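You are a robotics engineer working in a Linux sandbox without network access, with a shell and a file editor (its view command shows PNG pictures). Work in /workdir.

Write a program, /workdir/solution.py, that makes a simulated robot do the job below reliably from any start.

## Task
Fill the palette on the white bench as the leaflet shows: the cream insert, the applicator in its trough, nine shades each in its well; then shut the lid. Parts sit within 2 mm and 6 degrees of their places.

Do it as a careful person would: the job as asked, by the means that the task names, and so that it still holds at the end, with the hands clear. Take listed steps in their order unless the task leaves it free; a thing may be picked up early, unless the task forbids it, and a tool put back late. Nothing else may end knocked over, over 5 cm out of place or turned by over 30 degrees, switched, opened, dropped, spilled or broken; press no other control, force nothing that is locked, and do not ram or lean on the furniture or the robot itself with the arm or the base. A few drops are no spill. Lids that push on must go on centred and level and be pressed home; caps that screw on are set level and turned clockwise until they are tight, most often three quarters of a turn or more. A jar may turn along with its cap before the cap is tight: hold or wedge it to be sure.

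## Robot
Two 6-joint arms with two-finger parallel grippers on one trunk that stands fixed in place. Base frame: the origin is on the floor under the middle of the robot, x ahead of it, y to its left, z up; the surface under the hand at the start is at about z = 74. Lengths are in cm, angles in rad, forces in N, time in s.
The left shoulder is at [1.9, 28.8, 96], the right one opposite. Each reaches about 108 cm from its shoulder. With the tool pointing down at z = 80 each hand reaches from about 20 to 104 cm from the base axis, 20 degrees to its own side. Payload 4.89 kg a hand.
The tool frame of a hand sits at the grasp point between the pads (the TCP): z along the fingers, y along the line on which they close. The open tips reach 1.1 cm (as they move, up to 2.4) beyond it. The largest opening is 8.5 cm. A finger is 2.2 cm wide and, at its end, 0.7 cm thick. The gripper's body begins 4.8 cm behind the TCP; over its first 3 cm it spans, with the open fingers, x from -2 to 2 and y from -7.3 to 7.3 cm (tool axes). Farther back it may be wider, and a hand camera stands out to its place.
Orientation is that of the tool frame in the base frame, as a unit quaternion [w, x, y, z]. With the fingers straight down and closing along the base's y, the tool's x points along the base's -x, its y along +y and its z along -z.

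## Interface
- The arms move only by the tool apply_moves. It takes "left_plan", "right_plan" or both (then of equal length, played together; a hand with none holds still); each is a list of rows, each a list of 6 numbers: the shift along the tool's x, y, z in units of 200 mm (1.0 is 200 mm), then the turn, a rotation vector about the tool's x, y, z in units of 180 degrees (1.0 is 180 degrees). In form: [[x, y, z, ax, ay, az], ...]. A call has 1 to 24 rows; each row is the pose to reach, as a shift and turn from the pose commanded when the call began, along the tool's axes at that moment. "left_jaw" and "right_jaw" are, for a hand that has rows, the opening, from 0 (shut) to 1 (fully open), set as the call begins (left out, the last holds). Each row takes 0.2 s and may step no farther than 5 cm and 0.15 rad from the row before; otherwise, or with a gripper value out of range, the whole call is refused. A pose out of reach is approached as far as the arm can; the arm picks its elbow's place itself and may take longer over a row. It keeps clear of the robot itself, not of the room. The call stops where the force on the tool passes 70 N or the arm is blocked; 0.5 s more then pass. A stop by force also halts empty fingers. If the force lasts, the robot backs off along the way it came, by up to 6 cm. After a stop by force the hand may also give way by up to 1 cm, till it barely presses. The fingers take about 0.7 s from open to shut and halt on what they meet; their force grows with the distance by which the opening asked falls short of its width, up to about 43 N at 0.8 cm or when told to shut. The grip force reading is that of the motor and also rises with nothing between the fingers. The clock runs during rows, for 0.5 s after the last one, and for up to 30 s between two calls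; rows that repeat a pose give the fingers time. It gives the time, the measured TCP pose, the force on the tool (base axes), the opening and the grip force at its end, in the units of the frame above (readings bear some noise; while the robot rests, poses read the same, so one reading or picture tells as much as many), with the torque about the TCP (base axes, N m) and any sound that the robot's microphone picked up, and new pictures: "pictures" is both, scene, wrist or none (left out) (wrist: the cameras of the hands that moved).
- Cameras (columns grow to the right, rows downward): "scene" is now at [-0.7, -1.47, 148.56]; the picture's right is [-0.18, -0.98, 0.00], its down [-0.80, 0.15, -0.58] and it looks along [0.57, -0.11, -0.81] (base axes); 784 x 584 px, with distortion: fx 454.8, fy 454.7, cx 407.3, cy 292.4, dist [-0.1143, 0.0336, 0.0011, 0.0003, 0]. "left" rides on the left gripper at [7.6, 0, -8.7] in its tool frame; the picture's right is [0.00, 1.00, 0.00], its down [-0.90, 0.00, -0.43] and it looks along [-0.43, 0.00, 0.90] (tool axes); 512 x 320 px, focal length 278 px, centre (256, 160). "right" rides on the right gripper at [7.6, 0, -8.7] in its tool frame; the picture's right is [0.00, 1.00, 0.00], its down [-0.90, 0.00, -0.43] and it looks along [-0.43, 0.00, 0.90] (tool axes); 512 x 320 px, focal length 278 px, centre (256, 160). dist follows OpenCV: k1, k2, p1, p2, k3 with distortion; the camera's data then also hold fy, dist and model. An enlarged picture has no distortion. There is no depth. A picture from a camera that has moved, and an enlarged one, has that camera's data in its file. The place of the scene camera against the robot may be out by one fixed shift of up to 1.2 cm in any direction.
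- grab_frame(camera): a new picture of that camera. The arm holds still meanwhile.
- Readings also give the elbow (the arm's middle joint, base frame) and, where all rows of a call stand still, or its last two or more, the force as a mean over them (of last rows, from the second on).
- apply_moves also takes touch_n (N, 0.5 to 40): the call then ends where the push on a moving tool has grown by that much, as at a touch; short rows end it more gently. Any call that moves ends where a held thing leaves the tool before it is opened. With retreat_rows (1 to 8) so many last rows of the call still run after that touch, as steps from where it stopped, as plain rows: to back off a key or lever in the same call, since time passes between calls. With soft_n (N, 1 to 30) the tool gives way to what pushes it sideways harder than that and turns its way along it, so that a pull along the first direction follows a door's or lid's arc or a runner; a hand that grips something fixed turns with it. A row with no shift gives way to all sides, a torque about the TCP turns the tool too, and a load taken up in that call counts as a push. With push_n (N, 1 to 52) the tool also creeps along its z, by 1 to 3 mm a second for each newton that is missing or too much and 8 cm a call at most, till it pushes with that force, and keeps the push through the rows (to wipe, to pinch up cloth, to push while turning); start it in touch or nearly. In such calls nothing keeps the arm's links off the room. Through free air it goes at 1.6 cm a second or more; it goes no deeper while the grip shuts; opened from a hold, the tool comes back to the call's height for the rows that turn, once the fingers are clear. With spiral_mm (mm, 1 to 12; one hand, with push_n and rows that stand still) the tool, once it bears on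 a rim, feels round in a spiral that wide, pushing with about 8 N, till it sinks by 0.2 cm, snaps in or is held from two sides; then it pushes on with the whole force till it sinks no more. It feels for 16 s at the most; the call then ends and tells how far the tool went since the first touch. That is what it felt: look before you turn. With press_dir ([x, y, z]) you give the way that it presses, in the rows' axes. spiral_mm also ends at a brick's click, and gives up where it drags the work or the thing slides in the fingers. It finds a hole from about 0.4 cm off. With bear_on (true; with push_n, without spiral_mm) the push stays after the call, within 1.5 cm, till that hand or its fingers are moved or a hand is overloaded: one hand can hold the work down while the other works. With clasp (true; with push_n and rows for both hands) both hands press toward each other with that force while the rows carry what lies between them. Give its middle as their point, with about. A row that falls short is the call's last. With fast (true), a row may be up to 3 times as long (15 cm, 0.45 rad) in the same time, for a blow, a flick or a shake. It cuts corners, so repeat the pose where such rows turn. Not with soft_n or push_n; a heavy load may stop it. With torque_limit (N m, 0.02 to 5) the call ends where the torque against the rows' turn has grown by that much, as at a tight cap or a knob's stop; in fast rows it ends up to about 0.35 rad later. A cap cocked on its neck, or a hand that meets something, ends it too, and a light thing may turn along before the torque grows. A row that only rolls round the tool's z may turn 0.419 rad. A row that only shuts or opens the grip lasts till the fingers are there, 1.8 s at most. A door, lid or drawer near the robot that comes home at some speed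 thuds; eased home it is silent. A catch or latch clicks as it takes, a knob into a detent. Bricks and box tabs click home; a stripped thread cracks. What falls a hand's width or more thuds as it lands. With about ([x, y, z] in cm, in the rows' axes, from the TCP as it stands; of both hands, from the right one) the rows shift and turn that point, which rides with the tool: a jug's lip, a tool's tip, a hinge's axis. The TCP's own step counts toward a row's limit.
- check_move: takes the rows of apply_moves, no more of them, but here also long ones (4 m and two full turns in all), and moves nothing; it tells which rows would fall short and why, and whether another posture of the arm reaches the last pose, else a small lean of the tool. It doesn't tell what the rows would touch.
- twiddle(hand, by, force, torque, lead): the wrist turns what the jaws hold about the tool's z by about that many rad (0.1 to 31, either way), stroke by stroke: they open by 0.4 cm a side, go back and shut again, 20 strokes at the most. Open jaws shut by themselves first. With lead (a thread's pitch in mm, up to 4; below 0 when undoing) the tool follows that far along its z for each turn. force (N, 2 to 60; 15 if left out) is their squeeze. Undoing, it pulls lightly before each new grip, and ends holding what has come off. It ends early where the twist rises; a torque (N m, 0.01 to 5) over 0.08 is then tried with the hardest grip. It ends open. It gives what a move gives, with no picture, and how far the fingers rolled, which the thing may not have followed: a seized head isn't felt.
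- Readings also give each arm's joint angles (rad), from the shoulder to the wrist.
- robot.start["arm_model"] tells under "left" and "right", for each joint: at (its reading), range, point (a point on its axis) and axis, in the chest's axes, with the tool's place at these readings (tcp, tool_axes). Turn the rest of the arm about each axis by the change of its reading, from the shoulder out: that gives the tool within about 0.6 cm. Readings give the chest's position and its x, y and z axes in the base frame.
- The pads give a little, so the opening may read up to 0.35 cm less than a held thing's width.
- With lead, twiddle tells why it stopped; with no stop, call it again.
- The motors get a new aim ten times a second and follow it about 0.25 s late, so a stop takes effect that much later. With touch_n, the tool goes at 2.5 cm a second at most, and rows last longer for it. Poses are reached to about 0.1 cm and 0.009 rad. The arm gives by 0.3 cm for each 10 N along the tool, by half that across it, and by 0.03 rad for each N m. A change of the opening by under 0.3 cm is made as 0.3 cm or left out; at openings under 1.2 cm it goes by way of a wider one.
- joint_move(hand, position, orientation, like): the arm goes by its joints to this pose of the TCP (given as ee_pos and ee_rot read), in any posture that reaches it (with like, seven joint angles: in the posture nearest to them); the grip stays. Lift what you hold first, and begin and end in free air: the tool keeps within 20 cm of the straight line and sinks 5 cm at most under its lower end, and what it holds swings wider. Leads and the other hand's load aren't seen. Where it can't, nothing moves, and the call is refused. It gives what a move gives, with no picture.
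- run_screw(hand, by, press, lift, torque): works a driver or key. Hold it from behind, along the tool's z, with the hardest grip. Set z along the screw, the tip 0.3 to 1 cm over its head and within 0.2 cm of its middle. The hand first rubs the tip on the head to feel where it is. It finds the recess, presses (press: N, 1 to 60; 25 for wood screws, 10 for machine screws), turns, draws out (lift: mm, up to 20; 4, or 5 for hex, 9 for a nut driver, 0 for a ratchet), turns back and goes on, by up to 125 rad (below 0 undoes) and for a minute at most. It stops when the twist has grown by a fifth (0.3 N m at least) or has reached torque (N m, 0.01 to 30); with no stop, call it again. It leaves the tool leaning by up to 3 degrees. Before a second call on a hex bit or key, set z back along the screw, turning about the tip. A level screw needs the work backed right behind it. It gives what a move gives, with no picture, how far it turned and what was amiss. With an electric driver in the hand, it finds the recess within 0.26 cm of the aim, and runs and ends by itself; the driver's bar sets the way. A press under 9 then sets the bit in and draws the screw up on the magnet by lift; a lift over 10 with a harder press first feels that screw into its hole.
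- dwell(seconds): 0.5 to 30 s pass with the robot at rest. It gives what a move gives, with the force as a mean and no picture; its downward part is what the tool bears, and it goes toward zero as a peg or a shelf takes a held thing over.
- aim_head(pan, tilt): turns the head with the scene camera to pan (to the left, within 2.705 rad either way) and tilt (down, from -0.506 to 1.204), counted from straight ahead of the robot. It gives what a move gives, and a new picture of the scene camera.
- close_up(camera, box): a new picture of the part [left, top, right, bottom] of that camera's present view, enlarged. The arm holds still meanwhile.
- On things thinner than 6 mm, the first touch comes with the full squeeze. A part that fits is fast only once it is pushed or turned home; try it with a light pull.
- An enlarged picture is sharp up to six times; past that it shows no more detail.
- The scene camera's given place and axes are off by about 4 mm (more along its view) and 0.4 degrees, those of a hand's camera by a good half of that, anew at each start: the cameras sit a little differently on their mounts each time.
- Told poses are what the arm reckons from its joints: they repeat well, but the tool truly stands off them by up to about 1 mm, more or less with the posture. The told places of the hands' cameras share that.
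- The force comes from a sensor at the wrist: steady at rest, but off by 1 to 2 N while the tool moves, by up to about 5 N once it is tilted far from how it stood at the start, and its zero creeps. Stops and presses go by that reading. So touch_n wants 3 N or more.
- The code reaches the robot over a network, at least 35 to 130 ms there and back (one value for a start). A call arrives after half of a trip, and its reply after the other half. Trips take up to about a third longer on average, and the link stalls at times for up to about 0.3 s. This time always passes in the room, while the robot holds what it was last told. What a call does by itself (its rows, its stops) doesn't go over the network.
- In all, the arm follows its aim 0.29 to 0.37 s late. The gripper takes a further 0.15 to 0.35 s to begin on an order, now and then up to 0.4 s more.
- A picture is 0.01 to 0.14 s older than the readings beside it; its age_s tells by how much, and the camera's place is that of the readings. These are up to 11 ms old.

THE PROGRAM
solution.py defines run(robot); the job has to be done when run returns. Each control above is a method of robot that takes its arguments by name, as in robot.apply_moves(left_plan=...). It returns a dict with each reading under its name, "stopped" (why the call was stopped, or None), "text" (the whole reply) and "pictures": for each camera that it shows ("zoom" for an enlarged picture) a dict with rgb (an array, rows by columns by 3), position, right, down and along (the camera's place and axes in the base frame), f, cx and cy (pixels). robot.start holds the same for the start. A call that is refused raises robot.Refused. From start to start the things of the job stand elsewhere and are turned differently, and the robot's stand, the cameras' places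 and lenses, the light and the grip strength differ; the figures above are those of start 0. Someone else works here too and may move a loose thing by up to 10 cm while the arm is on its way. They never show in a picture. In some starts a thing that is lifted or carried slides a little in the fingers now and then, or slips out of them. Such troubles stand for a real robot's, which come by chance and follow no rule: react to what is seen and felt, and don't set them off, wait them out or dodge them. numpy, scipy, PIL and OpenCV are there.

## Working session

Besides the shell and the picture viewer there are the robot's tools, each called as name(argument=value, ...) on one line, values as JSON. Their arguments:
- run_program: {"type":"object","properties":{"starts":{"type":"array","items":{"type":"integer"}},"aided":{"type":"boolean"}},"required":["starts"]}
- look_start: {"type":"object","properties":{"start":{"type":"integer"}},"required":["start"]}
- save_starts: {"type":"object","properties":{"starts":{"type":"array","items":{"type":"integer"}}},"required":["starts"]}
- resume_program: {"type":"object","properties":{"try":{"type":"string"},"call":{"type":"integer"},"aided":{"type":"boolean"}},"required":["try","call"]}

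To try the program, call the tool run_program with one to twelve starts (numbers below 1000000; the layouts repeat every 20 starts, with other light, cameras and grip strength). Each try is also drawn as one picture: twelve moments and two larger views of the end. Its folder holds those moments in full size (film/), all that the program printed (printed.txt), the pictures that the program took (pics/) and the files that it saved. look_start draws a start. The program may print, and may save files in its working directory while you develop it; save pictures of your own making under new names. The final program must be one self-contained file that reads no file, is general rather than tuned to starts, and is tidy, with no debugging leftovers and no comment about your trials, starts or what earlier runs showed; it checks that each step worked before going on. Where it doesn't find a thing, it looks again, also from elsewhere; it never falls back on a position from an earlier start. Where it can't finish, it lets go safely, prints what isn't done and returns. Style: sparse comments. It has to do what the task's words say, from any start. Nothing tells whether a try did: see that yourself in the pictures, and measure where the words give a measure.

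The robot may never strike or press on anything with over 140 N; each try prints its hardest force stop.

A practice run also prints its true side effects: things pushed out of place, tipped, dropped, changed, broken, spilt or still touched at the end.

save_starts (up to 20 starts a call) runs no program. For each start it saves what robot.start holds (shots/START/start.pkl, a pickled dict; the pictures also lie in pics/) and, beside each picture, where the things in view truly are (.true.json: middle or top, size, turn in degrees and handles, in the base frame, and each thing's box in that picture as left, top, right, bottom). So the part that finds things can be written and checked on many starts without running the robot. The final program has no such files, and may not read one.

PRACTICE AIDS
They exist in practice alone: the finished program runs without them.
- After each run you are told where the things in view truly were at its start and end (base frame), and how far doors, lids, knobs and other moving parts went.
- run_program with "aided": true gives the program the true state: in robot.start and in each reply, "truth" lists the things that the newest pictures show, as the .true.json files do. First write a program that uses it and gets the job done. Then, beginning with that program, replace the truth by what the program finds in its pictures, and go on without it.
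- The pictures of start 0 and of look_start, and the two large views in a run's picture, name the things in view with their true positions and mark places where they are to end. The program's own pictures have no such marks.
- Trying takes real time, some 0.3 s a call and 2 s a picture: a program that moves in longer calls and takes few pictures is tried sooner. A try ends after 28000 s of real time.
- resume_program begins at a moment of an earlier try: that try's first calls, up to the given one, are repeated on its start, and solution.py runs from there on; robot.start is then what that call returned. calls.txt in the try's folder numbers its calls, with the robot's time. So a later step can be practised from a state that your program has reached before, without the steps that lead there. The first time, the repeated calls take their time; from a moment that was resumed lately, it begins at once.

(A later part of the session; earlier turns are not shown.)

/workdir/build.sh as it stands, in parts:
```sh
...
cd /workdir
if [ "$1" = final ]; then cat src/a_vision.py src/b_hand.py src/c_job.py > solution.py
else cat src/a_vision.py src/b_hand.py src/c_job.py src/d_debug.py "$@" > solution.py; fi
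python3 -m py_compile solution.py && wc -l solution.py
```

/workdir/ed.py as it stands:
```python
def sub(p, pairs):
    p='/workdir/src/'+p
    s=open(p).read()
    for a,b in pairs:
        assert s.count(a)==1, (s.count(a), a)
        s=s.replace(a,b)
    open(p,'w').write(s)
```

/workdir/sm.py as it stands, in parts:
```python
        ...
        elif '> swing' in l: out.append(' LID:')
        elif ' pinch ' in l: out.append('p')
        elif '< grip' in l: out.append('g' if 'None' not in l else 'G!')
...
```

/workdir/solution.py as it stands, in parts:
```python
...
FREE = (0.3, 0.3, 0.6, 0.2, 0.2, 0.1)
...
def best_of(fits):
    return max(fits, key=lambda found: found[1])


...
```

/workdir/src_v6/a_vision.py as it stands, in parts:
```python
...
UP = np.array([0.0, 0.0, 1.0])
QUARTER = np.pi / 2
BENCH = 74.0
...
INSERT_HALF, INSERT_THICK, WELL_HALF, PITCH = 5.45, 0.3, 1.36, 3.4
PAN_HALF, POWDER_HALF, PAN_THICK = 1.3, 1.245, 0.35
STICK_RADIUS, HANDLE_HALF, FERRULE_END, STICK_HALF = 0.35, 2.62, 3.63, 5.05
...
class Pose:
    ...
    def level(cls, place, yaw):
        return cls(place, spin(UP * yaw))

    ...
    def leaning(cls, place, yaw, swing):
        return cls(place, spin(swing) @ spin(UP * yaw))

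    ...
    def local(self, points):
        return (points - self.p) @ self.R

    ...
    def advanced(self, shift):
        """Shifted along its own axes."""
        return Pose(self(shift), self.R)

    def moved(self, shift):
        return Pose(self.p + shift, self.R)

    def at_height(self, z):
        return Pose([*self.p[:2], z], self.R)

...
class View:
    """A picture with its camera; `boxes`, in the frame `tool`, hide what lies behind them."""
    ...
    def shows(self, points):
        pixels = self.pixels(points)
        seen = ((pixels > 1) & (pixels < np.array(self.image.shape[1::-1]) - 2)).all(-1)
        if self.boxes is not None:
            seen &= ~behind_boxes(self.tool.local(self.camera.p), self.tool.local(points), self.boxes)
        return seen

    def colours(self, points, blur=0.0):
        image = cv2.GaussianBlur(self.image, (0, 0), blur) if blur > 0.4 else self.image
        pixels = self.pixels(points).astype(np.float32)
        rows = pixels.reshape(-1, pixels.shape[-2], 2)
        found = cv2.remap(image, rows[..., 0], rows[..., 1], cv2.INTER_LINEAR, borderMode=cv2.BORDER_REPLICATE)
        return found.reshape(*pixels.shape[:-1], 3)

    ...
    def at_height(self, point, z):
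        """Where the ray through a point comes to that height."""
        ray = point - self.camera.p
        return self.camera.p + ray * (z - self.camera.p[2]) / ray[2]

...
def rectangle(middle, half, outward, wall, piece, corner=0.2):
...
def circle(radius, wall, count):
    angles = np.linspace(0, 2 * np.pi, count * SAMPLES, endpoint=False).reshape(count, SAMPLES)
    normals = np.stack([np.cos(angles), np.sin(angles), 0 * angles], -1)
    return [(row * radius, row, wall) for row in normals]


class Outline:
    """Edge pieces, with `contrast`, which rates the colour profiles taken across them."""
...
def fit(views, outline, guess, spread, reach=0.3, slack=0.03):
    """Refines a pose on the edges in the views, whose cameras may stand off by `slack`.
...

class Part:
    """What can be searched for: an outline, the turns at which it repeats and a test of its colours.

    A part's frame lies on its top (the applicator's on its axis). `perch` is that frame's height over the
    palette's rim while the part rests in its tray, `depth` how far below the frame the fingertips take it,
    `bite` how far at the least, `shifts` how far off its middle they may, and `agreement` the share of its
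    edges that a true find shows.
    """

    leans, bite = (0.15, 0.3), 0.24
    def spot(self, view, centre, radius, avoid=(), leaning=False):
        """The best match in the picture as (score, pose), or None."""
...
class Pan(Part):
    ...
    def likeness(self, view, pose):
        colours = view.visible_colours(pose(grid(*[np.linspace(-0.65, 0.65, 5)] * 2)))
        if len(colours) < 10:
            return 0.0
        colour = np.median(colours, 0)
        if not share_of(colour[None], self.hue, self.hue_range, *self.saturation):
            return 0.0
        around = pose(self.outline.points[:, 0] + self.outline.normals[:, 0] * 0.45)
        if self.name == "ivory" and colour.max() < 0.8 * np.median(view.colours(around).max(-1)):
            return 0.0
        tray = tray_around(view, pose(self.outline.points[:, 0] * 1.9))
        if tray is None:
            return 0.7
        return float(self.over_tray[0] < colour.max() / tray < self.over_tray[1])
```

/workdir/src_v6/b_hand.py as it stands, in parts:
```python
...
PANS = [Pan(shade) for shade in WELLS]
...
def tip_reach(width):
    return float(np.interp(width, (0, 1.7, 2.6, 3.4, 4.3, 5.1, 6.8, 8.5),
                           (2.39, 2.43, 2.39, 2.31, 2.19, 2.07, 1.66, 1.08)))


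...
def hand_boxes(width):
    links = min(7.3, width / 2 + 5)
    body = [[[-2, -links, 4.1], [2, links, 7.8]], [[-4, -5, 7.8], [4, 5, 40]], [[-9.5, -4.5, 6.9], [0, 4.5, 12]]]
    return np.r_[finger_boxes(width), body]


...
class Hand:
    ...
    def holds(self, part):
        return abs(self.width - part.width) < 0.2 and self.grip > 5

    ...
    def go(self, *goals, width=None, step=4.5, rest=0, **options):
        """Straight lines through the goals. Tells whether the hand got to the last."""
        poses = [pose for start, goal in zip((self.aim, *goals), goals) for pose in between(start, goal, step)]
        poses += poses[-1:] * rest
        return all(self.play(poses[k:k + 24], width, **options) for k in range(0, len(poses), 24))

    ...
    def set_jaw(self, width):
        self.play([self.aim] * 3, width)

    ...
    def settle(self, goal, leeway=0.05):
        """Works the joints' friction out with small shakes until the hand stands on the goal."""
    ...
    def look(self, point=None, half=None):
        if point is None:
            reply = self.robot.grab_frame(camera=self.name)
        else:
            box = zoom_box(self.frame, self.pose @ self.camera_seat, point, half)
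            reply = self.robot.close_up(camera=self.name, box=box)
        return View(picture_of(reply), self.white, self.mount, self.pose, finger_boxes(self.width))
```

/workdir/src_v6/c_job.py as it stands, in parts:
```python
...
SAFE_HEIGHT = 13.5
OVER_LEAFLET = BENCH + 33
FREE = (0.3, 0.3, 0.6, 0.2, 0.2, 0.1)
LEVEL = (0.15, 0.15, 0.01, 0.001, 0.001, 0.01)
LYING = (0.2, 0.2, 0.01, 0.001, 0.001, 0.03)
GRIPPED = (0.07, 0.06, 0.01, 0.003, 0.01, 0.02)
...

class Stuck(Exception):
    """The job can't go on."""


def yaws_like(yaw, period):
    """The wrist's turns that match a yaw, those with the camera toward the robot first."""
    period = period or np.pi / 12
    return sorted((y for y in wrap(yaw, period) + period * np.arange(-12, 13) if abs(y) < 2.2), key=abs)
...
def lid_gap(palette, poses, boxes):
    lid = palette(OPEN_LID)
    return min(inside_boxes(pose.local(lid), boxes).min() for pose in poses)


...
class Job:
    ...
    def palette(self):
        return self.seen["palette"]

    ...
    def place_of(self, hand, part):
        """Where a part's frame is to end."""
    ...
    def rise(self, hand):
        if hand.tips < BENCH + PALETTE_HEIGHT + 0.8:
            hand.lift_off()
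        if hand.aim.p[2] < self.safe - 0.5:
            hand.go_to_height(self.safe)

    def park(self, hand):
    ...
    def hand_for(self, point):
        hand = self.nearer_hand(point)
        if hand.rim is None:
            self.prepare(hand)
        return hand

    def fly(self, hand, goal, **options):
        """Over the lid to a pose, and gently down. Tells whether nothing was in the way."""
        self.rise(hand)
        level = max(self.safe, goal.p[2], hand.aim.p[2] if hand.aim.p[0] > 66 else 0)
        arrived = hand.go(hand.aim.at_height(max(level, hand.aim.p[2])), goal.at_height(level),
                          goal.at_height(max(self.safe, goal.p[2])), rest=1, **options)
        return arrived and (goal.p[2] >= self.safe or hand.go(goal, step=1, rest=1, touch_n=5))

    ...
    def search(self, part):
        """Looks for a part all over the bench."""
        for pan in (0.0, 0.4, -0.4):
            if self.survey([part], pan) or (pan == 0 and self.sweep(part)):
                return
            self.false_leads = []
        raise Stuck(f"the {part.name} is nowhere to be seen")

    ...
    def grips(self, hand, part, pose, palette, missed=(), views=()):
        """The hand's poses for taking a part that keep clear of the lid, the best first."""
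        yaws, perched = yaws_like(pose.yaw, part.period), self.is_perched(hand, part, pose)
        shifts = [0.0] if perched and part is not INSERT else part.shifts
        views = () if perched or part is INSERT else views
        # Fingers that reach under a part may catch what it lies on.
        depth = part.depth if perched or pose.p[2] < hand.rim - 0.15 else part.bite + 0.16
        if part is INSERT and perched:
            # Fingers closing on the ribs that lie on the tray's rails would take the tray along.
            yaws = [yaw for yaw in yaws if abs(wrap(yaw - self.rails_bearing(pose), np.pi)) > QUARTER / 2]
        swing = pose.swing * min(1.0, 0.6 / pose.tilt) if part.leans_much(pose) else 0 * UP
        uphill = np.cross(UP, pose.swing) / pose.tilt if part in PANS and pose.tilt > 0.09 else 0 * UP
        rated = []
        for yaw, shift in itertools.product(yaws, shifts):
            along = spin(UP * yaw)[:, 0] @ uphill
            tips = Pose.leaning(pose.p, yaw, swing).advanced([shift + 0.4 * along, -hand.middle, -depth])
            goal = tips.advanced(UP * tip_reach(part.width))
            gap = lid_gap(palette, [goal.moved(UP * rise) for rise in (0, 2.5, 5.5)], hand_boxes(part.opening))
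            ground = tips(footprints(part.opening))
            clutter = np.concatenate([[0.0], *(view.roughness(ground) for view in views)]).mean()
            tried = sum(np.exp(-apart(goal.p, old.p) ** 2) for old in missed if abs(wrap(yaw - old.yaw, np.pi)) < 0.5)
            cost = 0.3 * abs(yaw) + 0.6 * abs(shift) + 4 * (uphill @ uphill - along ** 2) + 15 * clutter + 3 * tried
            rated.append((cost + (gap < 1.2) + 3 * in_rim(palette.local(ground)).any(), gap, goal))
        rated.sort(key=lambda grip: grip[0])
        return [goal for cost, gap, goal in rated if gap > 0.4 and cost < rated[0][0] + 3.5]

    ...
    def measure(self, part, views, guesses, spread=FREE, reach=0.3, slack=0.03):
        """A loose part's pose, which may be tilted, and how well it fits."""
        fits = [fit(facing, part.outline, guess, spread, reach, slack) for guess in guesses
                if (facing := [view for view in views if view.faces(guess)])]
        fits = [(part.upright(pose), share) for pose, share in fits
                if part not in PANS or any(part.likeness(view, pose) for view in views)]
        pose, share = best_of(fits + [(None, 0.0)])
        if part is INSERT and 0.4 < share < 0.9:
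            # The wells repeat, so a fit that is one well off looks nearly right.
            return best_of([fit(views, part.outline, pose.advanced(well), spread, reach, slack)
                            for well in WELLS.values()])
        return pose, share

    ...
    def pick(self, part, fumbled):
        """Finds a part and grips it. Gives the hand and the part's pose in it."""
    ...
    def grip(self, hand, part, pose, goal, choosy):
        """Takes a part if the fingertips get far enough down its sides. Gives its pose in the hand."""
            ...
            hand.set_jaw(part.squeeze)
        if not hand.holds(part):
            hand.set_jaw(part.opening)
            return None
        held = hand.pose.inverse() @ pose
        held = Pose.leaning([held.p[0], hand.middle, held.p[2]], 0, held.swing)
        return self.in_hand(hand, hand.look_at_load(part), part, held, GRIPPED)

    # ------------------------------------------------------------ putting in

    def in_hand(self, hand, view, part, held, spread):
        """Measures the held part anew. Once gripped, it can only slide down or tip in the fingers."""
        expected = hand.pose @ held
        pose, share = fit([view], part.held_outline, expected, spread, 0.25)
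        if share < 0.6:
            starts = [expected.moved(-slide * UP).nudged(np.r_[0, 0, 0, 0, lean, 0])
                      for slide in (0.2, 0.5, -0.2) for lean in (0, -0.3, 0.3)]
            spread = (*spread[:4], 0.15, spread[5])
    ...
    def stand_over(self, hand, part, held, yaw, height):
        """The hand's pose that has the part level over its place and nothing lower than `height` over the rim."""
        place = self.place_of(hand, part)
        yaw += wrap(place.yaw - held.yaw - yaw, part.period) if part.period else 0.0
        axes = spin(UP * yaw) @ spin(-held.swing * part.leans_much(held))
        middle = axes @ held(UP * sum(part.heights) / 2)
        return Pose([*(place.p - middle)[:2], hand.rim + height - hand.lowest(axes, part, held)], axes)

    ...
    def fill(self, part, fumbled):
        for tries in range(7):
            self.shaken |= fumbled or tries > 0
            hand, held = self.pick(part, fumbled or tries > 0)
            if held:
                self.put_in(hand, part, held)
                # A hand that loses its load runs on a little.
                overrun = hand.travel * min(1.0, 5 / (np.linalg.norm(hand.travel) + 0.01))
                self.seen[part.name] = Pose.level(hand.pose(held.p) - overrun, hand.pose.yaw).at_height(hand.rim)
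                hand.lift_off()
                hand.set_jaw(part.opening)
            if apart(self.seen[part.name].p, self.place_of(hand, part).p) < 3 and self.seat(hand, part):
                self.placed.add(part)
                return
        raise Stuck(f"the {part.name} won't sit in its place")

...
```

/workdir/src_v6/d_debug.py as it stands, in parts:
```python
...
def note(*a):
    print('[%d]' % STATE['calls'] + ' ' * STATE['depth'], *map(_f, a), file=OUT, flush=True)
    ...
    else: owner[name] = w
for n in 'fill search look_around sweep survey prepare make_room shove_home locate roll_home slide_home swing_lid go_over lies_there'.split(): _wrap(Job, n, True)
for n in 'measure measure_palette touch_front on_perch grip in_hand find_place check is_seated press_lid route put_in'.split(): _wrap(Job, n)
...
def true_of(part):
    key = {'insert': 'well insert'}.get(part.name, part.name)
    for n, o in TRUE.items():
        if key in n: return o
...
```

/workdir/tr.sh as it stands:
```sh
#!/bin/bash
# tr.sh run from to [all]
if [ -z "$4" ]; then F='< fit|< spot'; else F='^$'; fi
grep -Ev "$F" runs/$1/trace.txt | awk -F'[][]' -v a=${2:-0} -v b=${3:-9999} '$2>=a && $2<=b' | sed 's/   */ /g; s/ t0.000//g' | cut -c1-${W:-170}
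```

View /tmp/v.png

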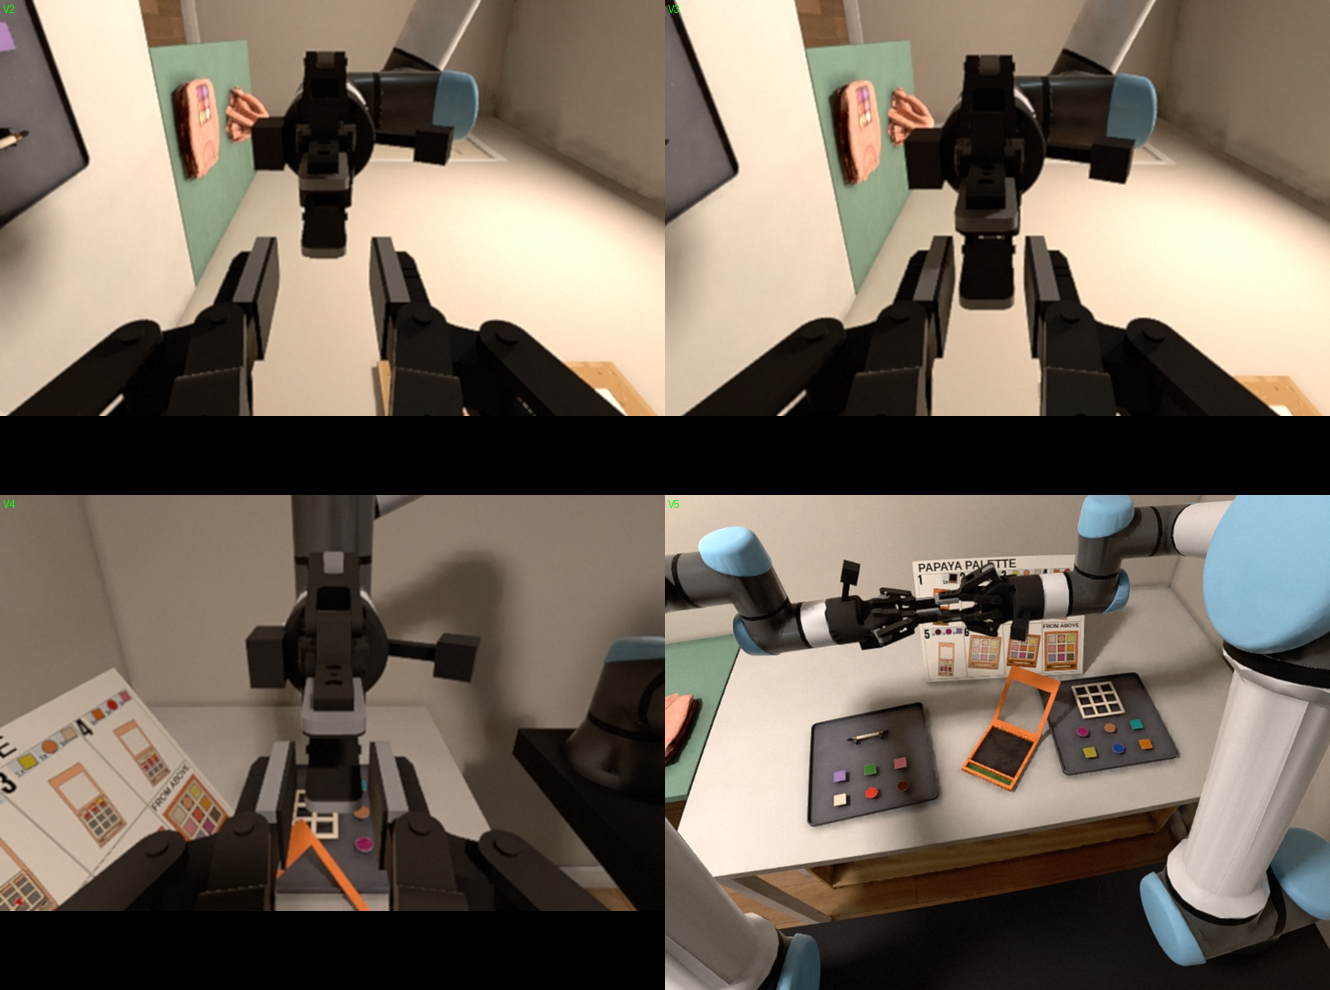

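```bash
cd /workdir && cat nv.py | head -20; python3 - <<'E'
from ed import sub
sub('a_vision.py',[('PAN_HALF, POWDER_HALF, PAN_THICK = 1.3, 1.245, 0.35','PAN_HALF, POWDER_HALF, LABEL_RADIUS, PAN_THICK = 1.3, 1.245, 0.93, 0.35'),
('''        if self.name == "ivory" and colour.max() < 0.8 * np.median(view.colours(around).max(-1)):
            return 0.0
''','''        if self.name == "ivory" and colour.max() < 0.8 * np.median(view.colours(around).max(-1)):
            return 0.0
        if shows_label(view, pose):
            return 0.0
'''),
('''class Part:
    """What can''','''def shows_label(view, pose):
    """Whether there is a white disc on grey metal, as on a pan's back."""
    ring = np.array([points[0] for points, _, _ in circle(1, 0, 24)])
    label, metal = pose(ring * (LABEL_RADIUS - 0.15)), pose(ring * (LABEL_RADIUS + 0.18))
    shown = view.shows(label) & view.shows(metal)
    label, metal = view.colours(label)[shown], view.colours(metal)[shown]
    plain = np.all([np.ptp(colours, axis=1) < 0.2 * colours.max(1) for colours in (label, metal)], 0)
    return np.sum(plain & (metal.mean(1) < 0.88 * label.mean(1))) > max(10, 0.75 * shown.sum())


class Part:
    """What can'''),
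('''        return float(self.over_tray[0] < colour.max() / tray < self.over_tray[1])
''','''        return float(self.over_tray[0] < colour.max() / tray < self.over_tray[1])


class UpturnedPan(Pan):
    """A pan that lies face down."""

    agreement, label = 0.65, circle(LABEL_RADIUS, 0, 16)
    outlines = {"square": Outline(label + rectangle((0, 0), Pan.half, 1, PAN_THICK, 0.7), colour_changes),
                "round": Outline(label + circle(PAN_HALF, PAN_THICK, 8), colour_changes)}

    def __init__(self, name):
        super().__init__(name)
        self.outline = self.held_outline

    def likeness(self, view, pose):
        return float(shows_label(view, pose))
''')])
E
./build.sh final; cat > t.py <<'E'
import pickle, cv2, numpy as np, time
from solution import *
np.set_printoptions(precision=3, suppress=True)
def load(run, i, cache={}):
    L = cache.setdefault(run, None) or pickle.load(open(f'runs/{run}/views.pkl','rb')); cache[run]=L
    e=L[i]; pic=dict(e['pic'], rgb=cv2.imdecode(e['pic']['rgb'],1))
    return View(pic, e['white'], e['mount'], e['tool'] and Pose(*e['tool']), e['boxes'])
for run, ids, name, c in (('032_start0',(78,79,80,81,82,83,84),'pink',[50.8,4.7,74.35]),('031_start10',(171,172,173),'coral',[52.3,15.7,74.35])):
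    part=UpturnedPan(name); c=np.array(c); views=[load(run,i) for i in ids]; g=[]
    for v in views:
        m=part.spot(v, c+[0,0,0.8], 4.5)
        ring=np.array([p[0] for p,_,_ in circle(1,0,24)])
        print(m and (round(m[0],2), m[1].p, np.degrees(m[1].yaw)))
        if m: g.append(Pose(v.at_height(m[1].p,74.5),m[1].R))
    pose,share=best_of([fit(views[:3],part.outline,p,FREE) for p in g[:3]]); print('fit',pose.p,np.degrees(pose.yaw),pose.tilt,share)
    for v in views[:3]:
        print([int(np.median(v.colours(pose(ring*r)).mean(1))) for r in np.arange(0.7,1.45,0.05)], np.median(v.colours(pose(ring*.78)),0), np.median(v.colours(pose(ring*1.1)),0))
E
python3 t.py
```

```text
"""near views of failed grips: nv.py run:from:to[:n] ..."""
from ov import *
from ov import _c
import re
ims=[]
for a in sys.argv[1:]:
    run,lo,hi,*n=a.split(':'); n=int(n[0]) if n else 1; last=None
    for l in open('runs/%s/trace.txt'%run):
        c=int(l[1:l.index(']')]) if l.startswith('[') else -1
        if not int(lo)<=c<=int(hi): continue
        if m:=re.search(r'on_perch +\w+ \w+ V(\d+)',l): last=int(m[1])
        if '< grip' in l and last and n>0:
            n-=1; v=getview(run,last); im=(255*(v.rgb/255.)**0.6).astype(np.uint8)
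            im=cv2.resize(im,None,fx=0.65,fy=0.65,interpolation=cv2.INTER_AREA)
            cv2.putText(im,'%s %d %s'%(run[4:],c,'X' if 'None' in l else 'ok'),(3,14),0,0.5,(0,255,0),1); ims.append(im)
    _c.clear()
save(ims,3)
1537 solution.py
(0.68, array([50.7 ,  4.9 , 75.15]), np.float64(22.5))
(0.68, array([50.4 ,  4.7 , 75.15]), np.float64(15.000000000000002))
(0.8, array([50.7 ,  4.3 , 75.15]), np.float64(22.5))
(0.77, array([50.5 ,  4.6 , 75.15]), np.float64(22.5))
(0.77, array([50.8 ,  4.3 , 75.15]), np.float64(22.5))
(0.76, array([50.7 ,  5.  , 75.15]), np.float64(22.5))
(0.76, array([50.3 ,  4.6 , 75.15]), np.float64(22.5))
fit [50.796  4.647 74.347] 21.607559457813945 0.0117598292328629 0.9404761904761905
[152, 151, 152, 153, 153, 132, 104, 102, 103, 103, 104, 103, 100, 97, 96] [151.255 151.709 151.846] [106.472 102.727 101.198]
[171, 171, 172, 174, 173, 147, 117, 114, 115, 114, 115, 115, 116, 112, 109] [169.7   172.053 173.47 ] [116.923 115.224 114.04 ]
[216, 216, 215, 216, 216, 182, 138, 135, 136, 135, 135, 135, 135, 135, 136] [210.133 215.601 221.152] [135.431 135.909 137.98 ]
(0.55, array([52.4 , 15.1 , 75.15]), np.float64(0.0))
(0.84, array([51.9 , 15.7 , 75.15]), np.float64(0.0))
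(0.69, array([52.3 , 15.9 , 75.15]), np.float64(0.0))
fit [52.187 15.805 74.389] -0.6188578848834683 0.005814159398579334 1.0
[253, 253, 253, 252, 248, 190, 162, 162, 162, 162, 163, 151, 123, 112, 108] [229.089 253.213 276.989] [164.076 161.753 161.796]
[248, 248, 248, 248, 248, 199, 159, 162, 162, 163, 160, 160, 160, 162, 172] [229.158 252.861 261.896] [164.191 161.517 162.478]
[241, 241, 240, 241, 241, 204, 147, 148, 150, 150, 148, 150, 152, 153, 161] [229.698 243.725 249.425] [151.631 149.86  149.725]
```

```bash
cd /workdir && python3 - <<'E'
from ed import sub
sub('a_vision.py',[('1.3, 1.245, 0.93, 0.35','1.3, 1.245, 0.95, 0.35'),
('''    label, metal = pose(ring * (LABEL_RADIUS - 0.15)), pose(ring * (LABEL_RADIUS + 0.18))''','''    label, metal = pose(ring * (LABEL_RADIUS - 0.17)), pose(ring * (LABEL_RADIUS + 0.17))'''),
('< 0.2 * colours.max(1) for colours in (label, metal)','< 0.3 * colours.max(1) for colours in (label, metal)'),
('< 0.88 * label.mean(1)','< 0.85 * label.mean(1)')])
sub('c_job.py',[
('''class Stuck(Exception):
    """The job can't go on."""
''','''class Stuck(Exception):
    """The job can't go on."""


class Missing(Stuck):
    """A thing doesn't show anywhere."""
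'''),
('raise Stuck(f"the {part.name} is nowhere to be seen")','raise Missing(f"the {part.name} is nowhere to be seen")'),
('OVER_LEAFLET = BENCH + 33\n','OVER_LEAFLET = BENCH + 33\n# Where the hands meet; the slant keeps both wrists off their straight posture.\nMEETING = Pose.level([52, 0, BENCH + 36], 0.45)\n'),
('if part in PANS and pose.tilt > 0.09','if isinstance(part, Pan) and pose.tilt > 0.09'),
('if part not in PANS or any(part.likeness','if not isinstance(part, Pan) or any(part.likeness'),
('''    # ------------------------------------------------------------ putting in
''','''    def take_over(self, taker, giver, part, face):
        """Grips a pan that the other hand holds out, by the two sides that are free."""
        for _ in range(3):
            if not giver.holds(part):
                break
            taker.go(face.advanced(6 * UP), width=part.opening, rest=1)
            pose, share = fit([taker.look(face.p, 3)], part.outline, face, (0.2, 0.2, 0.1, 0.01, 0.1, 0.02))
            goal = pose.advanced([0, -taker.middle, tip_reach(part.width) - part.depth])
            if share > 0.5:
                taker.settle(goal.advanced(1.6 * UP))
                if held := self.grip(taker, part, pose, goal, True):
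                    giver.set_jaw(part.opening)
                    return held
        return None

    def turn_over(self, part):
        """Passes a pan that lies face down from hand to hand. Gives the second hand and the pan's pose in it."""
        for side in (1, -1):
            self.hand_for(MEETING.p + [0, 100 * side, 0])
        giver, back = self.pick(UpturnedPan(part.name), True)
        if back is None:
            raise Stuck(f"the {part.name} lies face down in its well")
        taker, found_at = self.hands[giver is self.hands[0]], giver.aim
        offer, ready = (MEETING @ Pose.leaning(0 * UP, yaw, [-QUARTER * hand.side, 0, 0])
                        for hand, yaw in ((giver, QUARTER * giver.side), (taker, 0.0)))
        self.rise(giver)
        held = None
        if giver.go(found_at.at_height(MEETING.p[2]), offer, step=3, rest=1) and giver.holds(part):
            taker.go(ready.advanced(18 * UP))
            held = self.take_over(taker, giver, part, Pose(giver.pose(back(-PAN_THICK * UP)), ready.R))
            taker.go(taker.aim.advanced(8 * UP), step=1)
        self.park(taker)
        giver.go(found_at.at_height(MEETING.p[2]))
        if giver.holds(part):
            self.fly(giver, found_at)
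            giver.set_jaw(part.opening)
        if held:
            self.park(giver)
            self.fly(taker, self.stand_over(taker, part, held, 0.0, SAFE_HEIGHT))
        return taker, held

    # ------------------------------------------------------------ putting in
'''),
('''            hand, held = self.pick(part, fumbled or tries > 0)
''','''            try:
                hand, held = self.pick(part, fumbled or tries > 0)
            except Missing:
                if part not in PANS:
                    raise
                hand, held = self.turn_over(part)
''')])
sub('d_debug.py',[("swing_lid go_over lies_there'","swing_lid go_over lies_there turn_over take_over'")])
E
sed -i "s/        elif ' pinch ' in l/        elif '> turn_over' in l: out.append('T')\n        elif '< take_over' in l: out.append('h' if 'None' not in l else 'H!')\n        elif ' pinch ' in l/" sm.py
cat > exp/flip.py <<'E'

# ======== drop injection (face down)
_put = Job.put_in; _flipped = set(); RNG = []
def _fput(self, hand, part, held):
    if not RNG: RNG.append(np.random.default_rng(int(self.robot.start['left_ee_pos'][0] * 1000) + SEED))
    rng = RNG[0]
    if part in _flipped or part.name not in FLIPS: return _put(self, hand, part, held)
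    _flipped.add(part)
    giver, taker, at = hand, self.hands[hand is self.hands[0]], hand.aim
    offer, ready = (MEETING @ Pose.leaning(0 * UP, yaw, [-QUARTER * h.side, 0, 0]) for h, yaw in ((giver, QUARTER * giver.side), (taker, 0.0)))
    self.rise(giver); giver.go(at.at_height(110), offer, step=3, rest=1); taker.go(ready.advanced(18 * UP))
    h = self.take_over(taker, giver, UpturnedPan(part.name), Pose(giver.pose(held(-PAN_THICK * UP)), ready.R))
    taker.go(taker.aim.advanced(8 * UP), step=1); self.park(taker); self.park(giver)
    boxes = hand_boxes(3.4)
    for _ in range(50):
        t = rng.uniform(0.15, 1.0)
        spot = Pose.level(at.p * (1 - t) + t * self.place_of(hand, part).p + np.r_[rng.normal(0, 1.5, 2), 0], rng.uniform(-1, 1)).at_height(78.3)
        if lid_gap(self.palette, [spot, spot.moved(3 * UP), spot.moved(6 * UP)], boxes) > 1: break
    self.fly(taker, spot); taker.set_jaw(3.4); self.park(taker)
    for o in self.robot.grab_frame(camera='scene').get('truth', []): TRUE[o['name']] = o
    o = true_of(part); c = np.array(o['centre'])
    note('DROP', part.name, '0/0', 'at', c, 'tilt', o.get('tilt'), 'pal', self.palette.local(c)[:2].round(1), 'hand', spot)
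    self.fly(hand, spot.at_height(self.safe)); hand.travel = np.zeros(3)
Job.put_in = _fput
_fill = Job.fill
def _f1(self, part, fumbled):
    if part.name == STOP: raise Stuck('test over')
    _fill(self, part, fumbled)
Job.fill = _f1
SEED, FLIPS, STOP = 1, ('ivory', 'peach'), 'lemon'
E
./build.sh exp/flip.py
```

```text
1717 solution.py
```

run_program(starts=[100,104,107], aided=true)

```text
start 100: the program ran to its end; ended at 1405 s after 751 calls; force stops 0; side effects: none; picture: runs/052_start100/film.png
truly, at the start (base frame, cm): papaya palette middle [48.0, -8.4, 74.6], turned -127.0 degrees; nine well insert middle [59.8, -35.2, 75.4], turned -90.0 degrees; square ivory matte pan middle [42.1, 27.3, 75.5], turned -85.0 degrees; round peach metallic pan middle [50.4, -35.1, 75.5], turned -90.0 degrees; square lemon shimmer pan middle [44.5, -28.3, 75.5], turned -90.0 degrees; square pink metallic pan middle [49.2, 14.2, 75.5], turned -85.0 degrees; round coral red matte pan middle [42.7, 20.5, 75.5], turned -85.0 degrees; square marigold satin pan middle [44.4, -41.9, 75.5], turned -90.0 degrees; square lilac matte pan middle [48.1, 27.8, 75.5], turned -85.0 degrees; round berry glitter pan middle [50.5, -28.3, 75.5], turned -90.0 degrees; round cocoa satin pan middle [43.2, 13.8, 75.5], turned -85.0 degrees; sponge applicator middle [58.3, 21.8, 75.6], turned -175.0 degrees; square fern shimmer pan middle [48.7, 21.0, 75.5], turned -85.0 degrees; left eyeshadow tray middle [52.2, 21.3, 74.8], turned -85.0 degrees; square lagoon matte pan middle [50.4, -41.9, 75.5], turned -90.0 degrees; papaya palette lid middle [58.4, -16.1, 79.7], turned to 140.0 degrees (shut 0.0, open 140.0)
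truly, at the end (base frame, cm): papaya palette middle [48.1, -8.4, 74.6], turned -126.0 degrees; nine well insert middle [48.9, -8.9, 74.9], turned -36.0 degrees; square ivory matte pan middle [53.7, -8.2, 74.9], turned 54.0 degrees; round peach metallic pan middle [50.4, -35.1, 75.5], turned -90.0 degrees; square lemon shimmer pan middle [44.5, -28.3, 75.5], turned -90.0 degrees; square pink metallic pan middle [49.0, 14.5, 75.5], turned -86.0 degrees; round coral red matte pan middle [42.5, 20.9, 75.5], turned -86.0 degrees; square marigold satin pan middle [44.4, -41.9, 75.5], turned -90.0 degrees; square lilac matte pan middle [48.0, 28.1, 75.5], turned -86.0 degrees; round berry glitter pan middle [50.5, -28.3, 75.5], turned -90.0 degrees; round cocoa satin pan middle [43.0, 14.1, 75.5], turned -86.0 degrees; sponge applicator middle [43.4, -5.1, 74.7], turned -37.0 degrees; square lagoon matte pan middle [50.4, -41.9, 75.5], turned -90.0 degrees; right eyeshadow tray middle [54.0, -35.2, 74.6], turned -90.0 degrees; round cobalt metallic pan middle [44.4, -35.1, 75.5], turned -90.0 degrees
truly, parts that move: papaya palette lid turns from 0 (shut) to 140 (open) degrees: 140 at the start, 140 to 140 on the way, 140 at the end
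Stopped: the ivory lies face down in its well. Not done: ivory, peach, lemon, pink, coral, marigold, lilac, berry, cocoa, lid.

start 104: the program ran to its end; ended at 795 s after 479 calls; force stops 0; side effects: none; picture: runs/052_start104/film.png
truly, at the start (base frame, cm): papaya palette middle [47.7, -8.8, 74.6], turned -90.0 degrees; nine well insert middle [62.4, -33.0, 75.4], turned -81.0 degrees; square ivory matte pan middle [43.3, 24.1, 75.5], turned -79.0 degrees; round peach metallic pan middle [53.1, -34.5, 75.5], turned -81.0 degrees; square lemon shimmer pan middle [46.1, -28.8, 75.5], turned -81.0 degrees; square pink metallic pan middle [51.8, 11.9, 75.5], turned -79.0 degrees; round coral red matte pan middle [44.6, 17.5, 75.5], turned -79.0 degrees; square marigold satin pan middle [48.3, -42.2, 75.5], turned -81.0 degrees; square lilac matte pan middle [49.2, 25.3, 75.5], turned -79.0 degrees; round berry glitter pan middle [52.0, -27.8, 75.5], turned -81.0 degrees; round cocoa satin pan middle [45.9, 10.8, 75.5], turned -79.0 degrees; sponge applicator middle [60.0, 20.5, 75.6], turned -169.0 degrees; papaya palette lid middle [60.6, -8.9, 79.7], turned to 140.0 degrees (shut 0.0, open 140.0); left eyeshadow tray middle [54.0, 19.3, 74.8], turned -79.0 degrees; square fern shimmer pan middle [50.5, 18.6, 75.5], turned -79.0 degrees; square lagoon matte pan middle [54.2, -41.2, 75.5], turned -81.0 degrees
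truly, at the end (base frame, cm): papaya palette middle [47.7, -8.8, 74.6], turned -90.0 degrees; nine well insert middle [48.7, -8.8, 74.9], turned 0.0 degrees; square ivory matte pan middle [48.3, -1.3, 74.8], turned -67.0 degrees; round peach metallic pan middle [53.1, -34.5, 75.5], turned -81.0 degrees; square lemon shimmer pan middle [46.1, -28.8, 75.5], turned -81.0 degrees; square pink metallic pan middle [51.8, 11.9, 75.5], turned -79.0 degrees; round coral red matte pan middle [44.6, 17.5, 75.5], turned -79.0 degrees; square marigold satin pan middle [48.3, -42.2, 75.5], turned -81.0 degrees; square lilac matte pan middle [49.2, 25.3, 75.5], turned -79.0 degrees; round berry glitter pan middle [52.0, -27.8, 75.5], turned -81.0 degrees; round cocoa satin pan middle [45.9, 10.8, 75.5], turned -79.0 degrees; sponge applicator middle [42.0, -8.8, 74.7], turned -1.0 degrees; square lagoon matte pan middle [54.2, -41.2, 75.5], turned -81.0 degrees; round cobalt metallic pan middle [47.2, -35.5, 75.5], turned -81.0 degrees; right eyeshadow tray middle [56.7, -33.9, 74.6], turned -81.0 degrees
truly, parts that move: papaya palette lid turns from 0 (shut) to 140 (open) degrees: 140 at the start, 140 to 140 on the way, 140 at the end
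Stopped: the ivory can't be picked up. Not done: ivory, peach, lemon, pink, coral, marigold, lilac, berry, cocoa, lid.

start 107: the program ran to its end; ended at 668 s after 398 calls; force stops 0; side effects: none; picture: runs/052_start107/film.png
truly, at the start (base frame, cm): papaya palette middle [58.0, -12.7, 74.6], turned 60.0 degrees; nine well insert middle [62.5, -41.8, 75.4], turned -102.0 degrees; square ivory matte pan middle [48.1, 26.9, 75.5], turned -104.0 degrees; round peach metallic pan middle [53.3, -39.8, 75.5], turned -102.0 degrees; square lemon shimmer pan middle [48.9, -31.9, 75.5], turned -102.0 degrees; square pink metallic pan middle [50.6, 12.2, 75.5], turned -104.0 degrees; round coral red matte pan middle [46.4, 20.3, 75.5], turned -104.0 degrees; square marigold satin pan middle [46.0, -45.2, 75.5], turned -102.0 degrees; square lilac matte pan middle [53.9, 25.4, 75.5], turned -104.0 degrees; round berry glitter pan middle [54.7, -33.2, 75.5], turned -102.0 degrees; round cocoa satin pan middle [44.8, 13.7, 75.5], turned -104.0 degrees; sponge applicator middle [61.7, 16.5, 75.6], turned 166.0 degrees; round cobalt metallic pan middle [47.4, -38.5, 75.5], turned -102.0 degrees; square lagoon matte pan middle [51.8, -46.4, 75.5], turned -102.0 degrees; right eyeshadow tray middle [56.8, -40.6, 74.6], turned -102.0 degrees; papaya palette lid middle [46.8, -6.2, 79.7], turned to 140.0 degrees (shut 0.0, open 140.0)
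truly, at the end (base frame, cm): papaya palette middle [49.5, -11.3, 74.6], turned 53.0 degrees; nine well insert middle [48.6, -10.7, 74.9], turned 143.0 degrees; square ivory matte pan middle [47.5, 17.8, 74.6], turned 4.0 degrees; round peach metallic pan middle [53.3, -39.8, 75.5], turned -102.0 degrees; square lemon shimmer pan middle [48.9, -31.9, 75.5], turned -102.0 degrees; square pink metallic pan middle [50.7, 12.2, 75.5], turned -104.0 degrees; round coral red matte pan middle [46.5, 20.3, 75.5], turned -104.0 degrees; square marigold satin pan middle [46.0, -45.2, 75.5], turned -102.0 degrees; square lilac matte pan middle [53.9, 25.4, 75.5], turned -104.0 degrees; round berry glitter pan middle [54.7, -33.2, 75.5], turned -102.0 degrees; round cocoa satin pan middle [44.8, 13.7, 75.5], turned -104.0 degrees; sponge applicator middle [54.0, -14.8, 74.7], turned 142.0 degrees; square lagoon matte pan middle [51.8, -46.4, 75.5], turned -102.0 degrees; round cobalt metallic pan middle [47.4, -38.5, 75.5], turned -102.0 degrees; right eyeshadow tray middle [56.8, -40.6, 74.6], turned -102.0 degrees
truly, parts that move: papaya palette lid turns from 0 (shut) to 140 (open) degrees: 140 at the start, 140 to 140 on the way, 140 at the end
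Stopped: the ivory can't be picked up. Not done: ivory, peach, lemon, pink, coral, marigold, lilac, berry, cocoa, lid.
```

```bash
cd /workdir && python3 sm.py 052 | grep -v '^   ' | sed -E 's/(G!){4,}/G!+/g'; for s in 100 104 107; do echo == $s; W=400 ./tr.sh 052_start$s 100 999 | grep -E "DROP|turn_over|take_over|< grip|< locate|look_around ->|search ->|make_room|on_perch" | sed -E 's/\(<.*>\) ->/->/' | cut -c1-150 | head -24; done
```

```text
052_start100 l inse:g+ appl:g+ ivor:g{left hand out of reach, approached as @125}gh<z74.9 t151 -11.,-8.9 @147>G!+pg-P-P-P-P-P-P-G!ASlllWlG!ASllWlllllllllT
052_start104 l inse:g+ appl:g-L+ OVER:++ ivor:g{left hand out of reach, approached as @183}gh<z74.8 t156 -7.5,0.4 @209>AllSll{left hand out of reach, approached as @252}{left hand out of reach, approached as @256}lWl{left hand out of reach, approached as @292}{left hand out of reach, approached as @294}{left hand out of reach, approached as @296}{left hand out of reach, approached as @298}{left hand out of reach, approached as @300}{left hand out of reach, approached as @302}{left hand out of reach, approached as @309}A{left hand out of reach, approached as @322}l{right hand out of reach, approached as@325}{right hand out of reach, approached as@327}{right hand out of reach, approached as@329}l{right hand out of reach, approached as@333}{right hand out of reach, approached as@337}Al{right hand out of reach, approached as@356}{right hand out of reach, approached as@358}{right hand out of reach, approached as@360}{right hand out of reach, approached as@362}{right hand out of reach, approached as@364}{right hand out of reach, approached as@366}{right hand out of reach, approached as@369}{right hand out of reach, approached as@375}{right hand out of reach, approached as@378}{right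 hand out of reach, approached as@382}A{right hand out of reach, approached as@384}l{left hand out of reach, approached as @387}{left hand out of reach, approached as @389}{left hand out of reach, approached as @391}{left hand out of reach, approached as @393}{left hand out of reach, approached as @395}{left hand out of reach, approached as @397}{left hand out of reach, approached as @400}{left hand out of reach, approached as @402}{left hand out of reach, approached as @404}{left hand out of reach, approached as @406}{right hand out of reach, approached as@410}{right hand out of reach, approached as@412}{right hand out of reach, approached as@414}A{right hand out of reach, approached as@416}l{right hand out of reach, approached as@418}{right hand out of reach, approached as@420}{right hand out of reach, approached as@422}{right hand out of reach, approached as@424}{right hand out of reach, approached as@426}{right hand out of reach, approached as@428}l{right hand out of reach, approached as@430}{right hand out of reach, approached as@432}{right hand out of reach, approached as@434}A{right hand out of reach, approached as@440}l{right hand out of reach, approached as@442}{right hand out of reach, approached as@444}{right hand out of reach, approached as@446}{right hand out of reach, approached as@448}{right hand out of reach, approached as@450}A{right hand out of reach, approached as@452}l{left hand out of reach, approached as @455}{left hand out of reach, approached as @457}{left hand out of reach, approached as @459}{left hand out of reach, approached as @461}{left hand out of reach, approached as @463}{left hand out of reach, approached as @465}{right hand out of reach, approached as@469}{right hand out of reach, approached as@471}{right hand out of reach, approached as@473}{right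 hand out of reach, approached as@475}
052_start107  inse:tg+ appl:g+ ivor:g{left hand out of reach, approached as @143}gh<z74.6 t180 21.9,19.3 @169>ASlWl{left hand out of reach, approached as @225}{left hand out of reach, approached as @227}{left hand out of reach, approached as @229}{left hand out of reach, approached as @231}{left hand out of reach, approached as @233}{left hand out of reach, approached as @235}{left hand out of reach, approached as @238}{left hand out of reach, approached as @240}{left hand out of reach, approached as @242}{left hand out of reach, approached as @244}{left hand out of reach, approached as @247}{left hand out of reach, approached as @249}{left hand out of reach, approached as @251}{left hand out of reach, approached as @253}{left hand out of reach, approached as @256}{left hand out of reach, approached as @258}{left hand out of reach, approached as @260}A{left hand out of reach, approached as @262}l{left hand out of reach, approached as @264}{left hand out of reach, approached as @266}{left hand out of reach, approached as @268}{left hand out of reach, approached as @270}{left hand out of reach, approached as @272}A{left hand out of reach, approached as @274}l{right hand out of reach, approached as@279}{right hand out of reach, approached as@281}{right hand out of reach, approached as@283}{right hand out of reach, approached as@285}{right hand out of reach, approached as@287}{right hand out of reach, approached as@289}S{left hand out of reach, approached as @300}{left hand out of reach, approached as @302}{left hand out of reach, approached as @304}{left hand out of reach, approached as @306}{left hand out of reach, approached as @309}{left hand out of reach, approached as @311}{left hand out of reach, approached as @313}{left hand out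 of reach, approached as @315}{left hand out of reach, approached as @322}A{left hand out of reach, approached as @324}l{right hand out of reach, approached as@329}{right hand out of reach, approached as@331}{right hand out of reach, approached as@333}{right hand out of reach, approached as@335}{right hand out of reach, approached as@337}{right hand out of reach, approached as@339}Al{right hand out of reach, approached as@360}{right hand out of reach, approached as@362}{right hand out of reach, approached as@364}{right hand out of reach, approached as@366}{right hand out of reach, approached as@368}{right hand out of reach, approached as@370}{right hand out of reach, approached as@373}A{right hand out of reach, approached as@379}l{right hand out of reach, approached as@381}{right hand out of reach, approached as@383}A{right hand out of reach, approached as@391}l{right hand out of reach, approached as@393}{right hand out of reach, approached as@395}
== 100
[114] < locate -> (V38)
[117] < on_perch left ivory V39 <42.18 27.27 75.77 y5.7 t0.051> -> <42.27 27.30 75.64 y5.5>
[121] < grip left ivory <42.27 27.30 75.64 y5.5> <42.27 27.34 77.49 y5.5> True -> <0.00 -0.04 -1.87 y0.7 t0.006>
[126] > take_over right left ivory <52.85 -1.53 109.98 y25.8 t1.571>
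[136] < grip right ivory <52.86 -1.46 109.96 y27.6 t1.575> <53.68 -3.11 109.96 y27.6 t1.575> True -> <-0.00 -0.04 -1.90 y-0.9 t0.016>
[137] < take_over -> <-0.00 -0.04 -1.90 y-0.9 t0.016>
[147] DROP ivory 0/0 at [47.4 5.8 74.9] tilt 151 pal [-11. -8.9] hand <47.28 6.79 78.30 y-29.1>
[156] < locate -> (V43 V44 V45)
[160] < on_perch left ivory V46 <47.57 5.94 74.81 y84.4 t0.612> -> <47.57 5.94 74.81 y84.4 t0.612>
[162] < grip left ivory <47.57 5.94 74.81 y84.4 t0.612> <47.56 4.32 75.94 y-95.6 t0.600> True -> None
[170] < locate -> (V47 V48 V49)
[173] < on_perch left ivory V50 <47.52 5.82 74.86 y83.1 t0.509> -> <47.52 5.82 74.86 y83.1 t0.509>
[175] < grip left ivory <47.52 5.82 74.86 y83.1 t0.509> <46.44 5.07 76.62 y-6.9 t0.509> True -> None
[183] < locate -> (V51 V52 V53)
[186] < on_perch left ivory V54 <47.52 5.83 74.89 y83.1 t0.508> -> <47.52 5.83 74.89 y83.1 t0.508>
[188] < grip left ivory <47.52 5.83 74.89 y83.1 t0.508> <48.62 4.87 76.41 y-6.9 t0.508> True -> None
[196] < locate -> (V55 V56 V57)
[199] < on_perch left ivory V58 <47.51 5.87 74.85 y81.9 t0.481> -> <47.51 5.87 74.85 y81.9 t0.481>
[201] < grip left ivory <47.51 5.87 74.85 y81.9 t0.481> <47.58 6.34 77.19 y81.9 t0.481> False -> None
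[209] < locate -> (V59 V60 V61)
[212] < on_perch left ivory V62 <47.48 5.81 74.85 y85.3 t0.483> -> <47.48 5.81 74.85 y85.3 t0.483>
[214] < grip left ivory <47.48 5.81 74.85 y85.3 t0.483> <47.54 4.33 76.16 y-94.7 t0.483> False -> None
[222] < locate -> (V63 V64 V65)
[225] < on_perch left ivory V66 <47.53 5.77 74.85 y85.6 t0.508> -> <47.53 5.77 74.85 y85.6 t0.508>
== 104
[102] < on_perch left applicator V28 <59.97 20.48 75.74 y101.1 t0.016> -> <59.95 20.44 75.66 y101.1>
[106] < grip left applicator <59.95 20.44 75.66 y101.1> <59.95 20.44 77.57 y-78.9> True -> <0.04 0.02 -1.96 y0.1 t0.001>
[172] < locate -> (V48)
[175] < on_perch left ivory V49 <43.25 24.15 75.80 y11.1 t0.018> -> <43.24 24.09 75.69 y11.4>
[179] < grip left ivory <43.24 24.09 75.69 y11.4> <43.23 24.09 77.54 y-78.6> True -> <-0.01 0.02 -1.82 y-0.3 t0.001>
[184] > take_over right left ivory <52.87 -1.60 109.99 y25.8 t1.571>
[197] < grip right ivory <53.06 -1.48 110.02 y27.2 t1.574> <53.87 -3.15 109.96 y27.2 t1.574> True -> <0.07 0.03 -1.93 y-0.1 t0.002>
[198] < take_over -> <0.07 0.03 -1.93 y-0.1 t0.002>
[209] DROP ivory 0/0 at [48.3 -1.3 74.8] tilt 156 pal [-7.5 0.4] hand <48.43 -1.32 78.30 y22.2>
[218] < locate -> ()
[239] < look_around -> False
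[295] < search -> None
[301] < locate -> (V93 V94 V95)
[310] < locate -> (V97 V98 V99)
[321] < locate -> ()
[336] < look_around -> True
[342] < locate -> (V111 V112 V113)
[353] < locate -> ()
[359] < look_around -> True
[365] < locate -> (V121 V122 V123)
[374] < locate -> (V125 V126 V127)
[383] < locate -> ()
[390] < look_around -> True
[396] < locate -> (V135 V136 V137)
== 107
[102] < grip left applicator <61.69 16.55 75.60 y76.1> <61.69 16.55 77.50 y76.1> True -> <0.02 -0.03 -1.89 y0.1 t0.011>
[132] < locate -> (V38)
[135] < on_perch left ivory V39 <48.05 26.90 75.84 y76.1 t0.062> -> <48.16 26.85 75.63 y76.0>
[139] < grip left ivory <48.16 26.85 75.63 y76.0> <48.17 26.88 77.48 y-14.0> True -> <0.00 -0.02 -1.82 y-0.2 t0.006>
[144] > take_over right left ivory <52.82 -1.60 109.92 y25.8 t1.571>
[157] < grip right ivory <52.85 -1.52 109.89 y27.9 t1.575> <53.67 -3.18 109.85 y27.9 t1.575> True -> <0.03 0.02 -1.89 y-0.2 t0.005>
[158] < take_over -> <0.03 0.02 -1.89 y-0.2 t0.005>
[169] DROP ivory 0/0 at [47.5 17.8 74.6] tilt 180 pal [21.9 19.3] hand <47.40 16.28 78.30 y1.0>
[178] < locate -> ()
[187] < look_around -> False
[228] < search -> None
[234] < locate -> (V71 V72 V73)
[243] < locate -> (V75 V76 V77)
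[252] < locate -> (V79 V80 V81)
[261] < locate -> ()
[267] < look_around -> True
[273] < locate -> ()
[282] < look_around -> True
[288] < locate -> (V96 V97 V98)
[296] < search -> None
[305] < locate -> (V105 V106 V107)
[314] < locate -> (V109 V110 V111)
[323] < locate -> ()
[332] < look_around -> True
```

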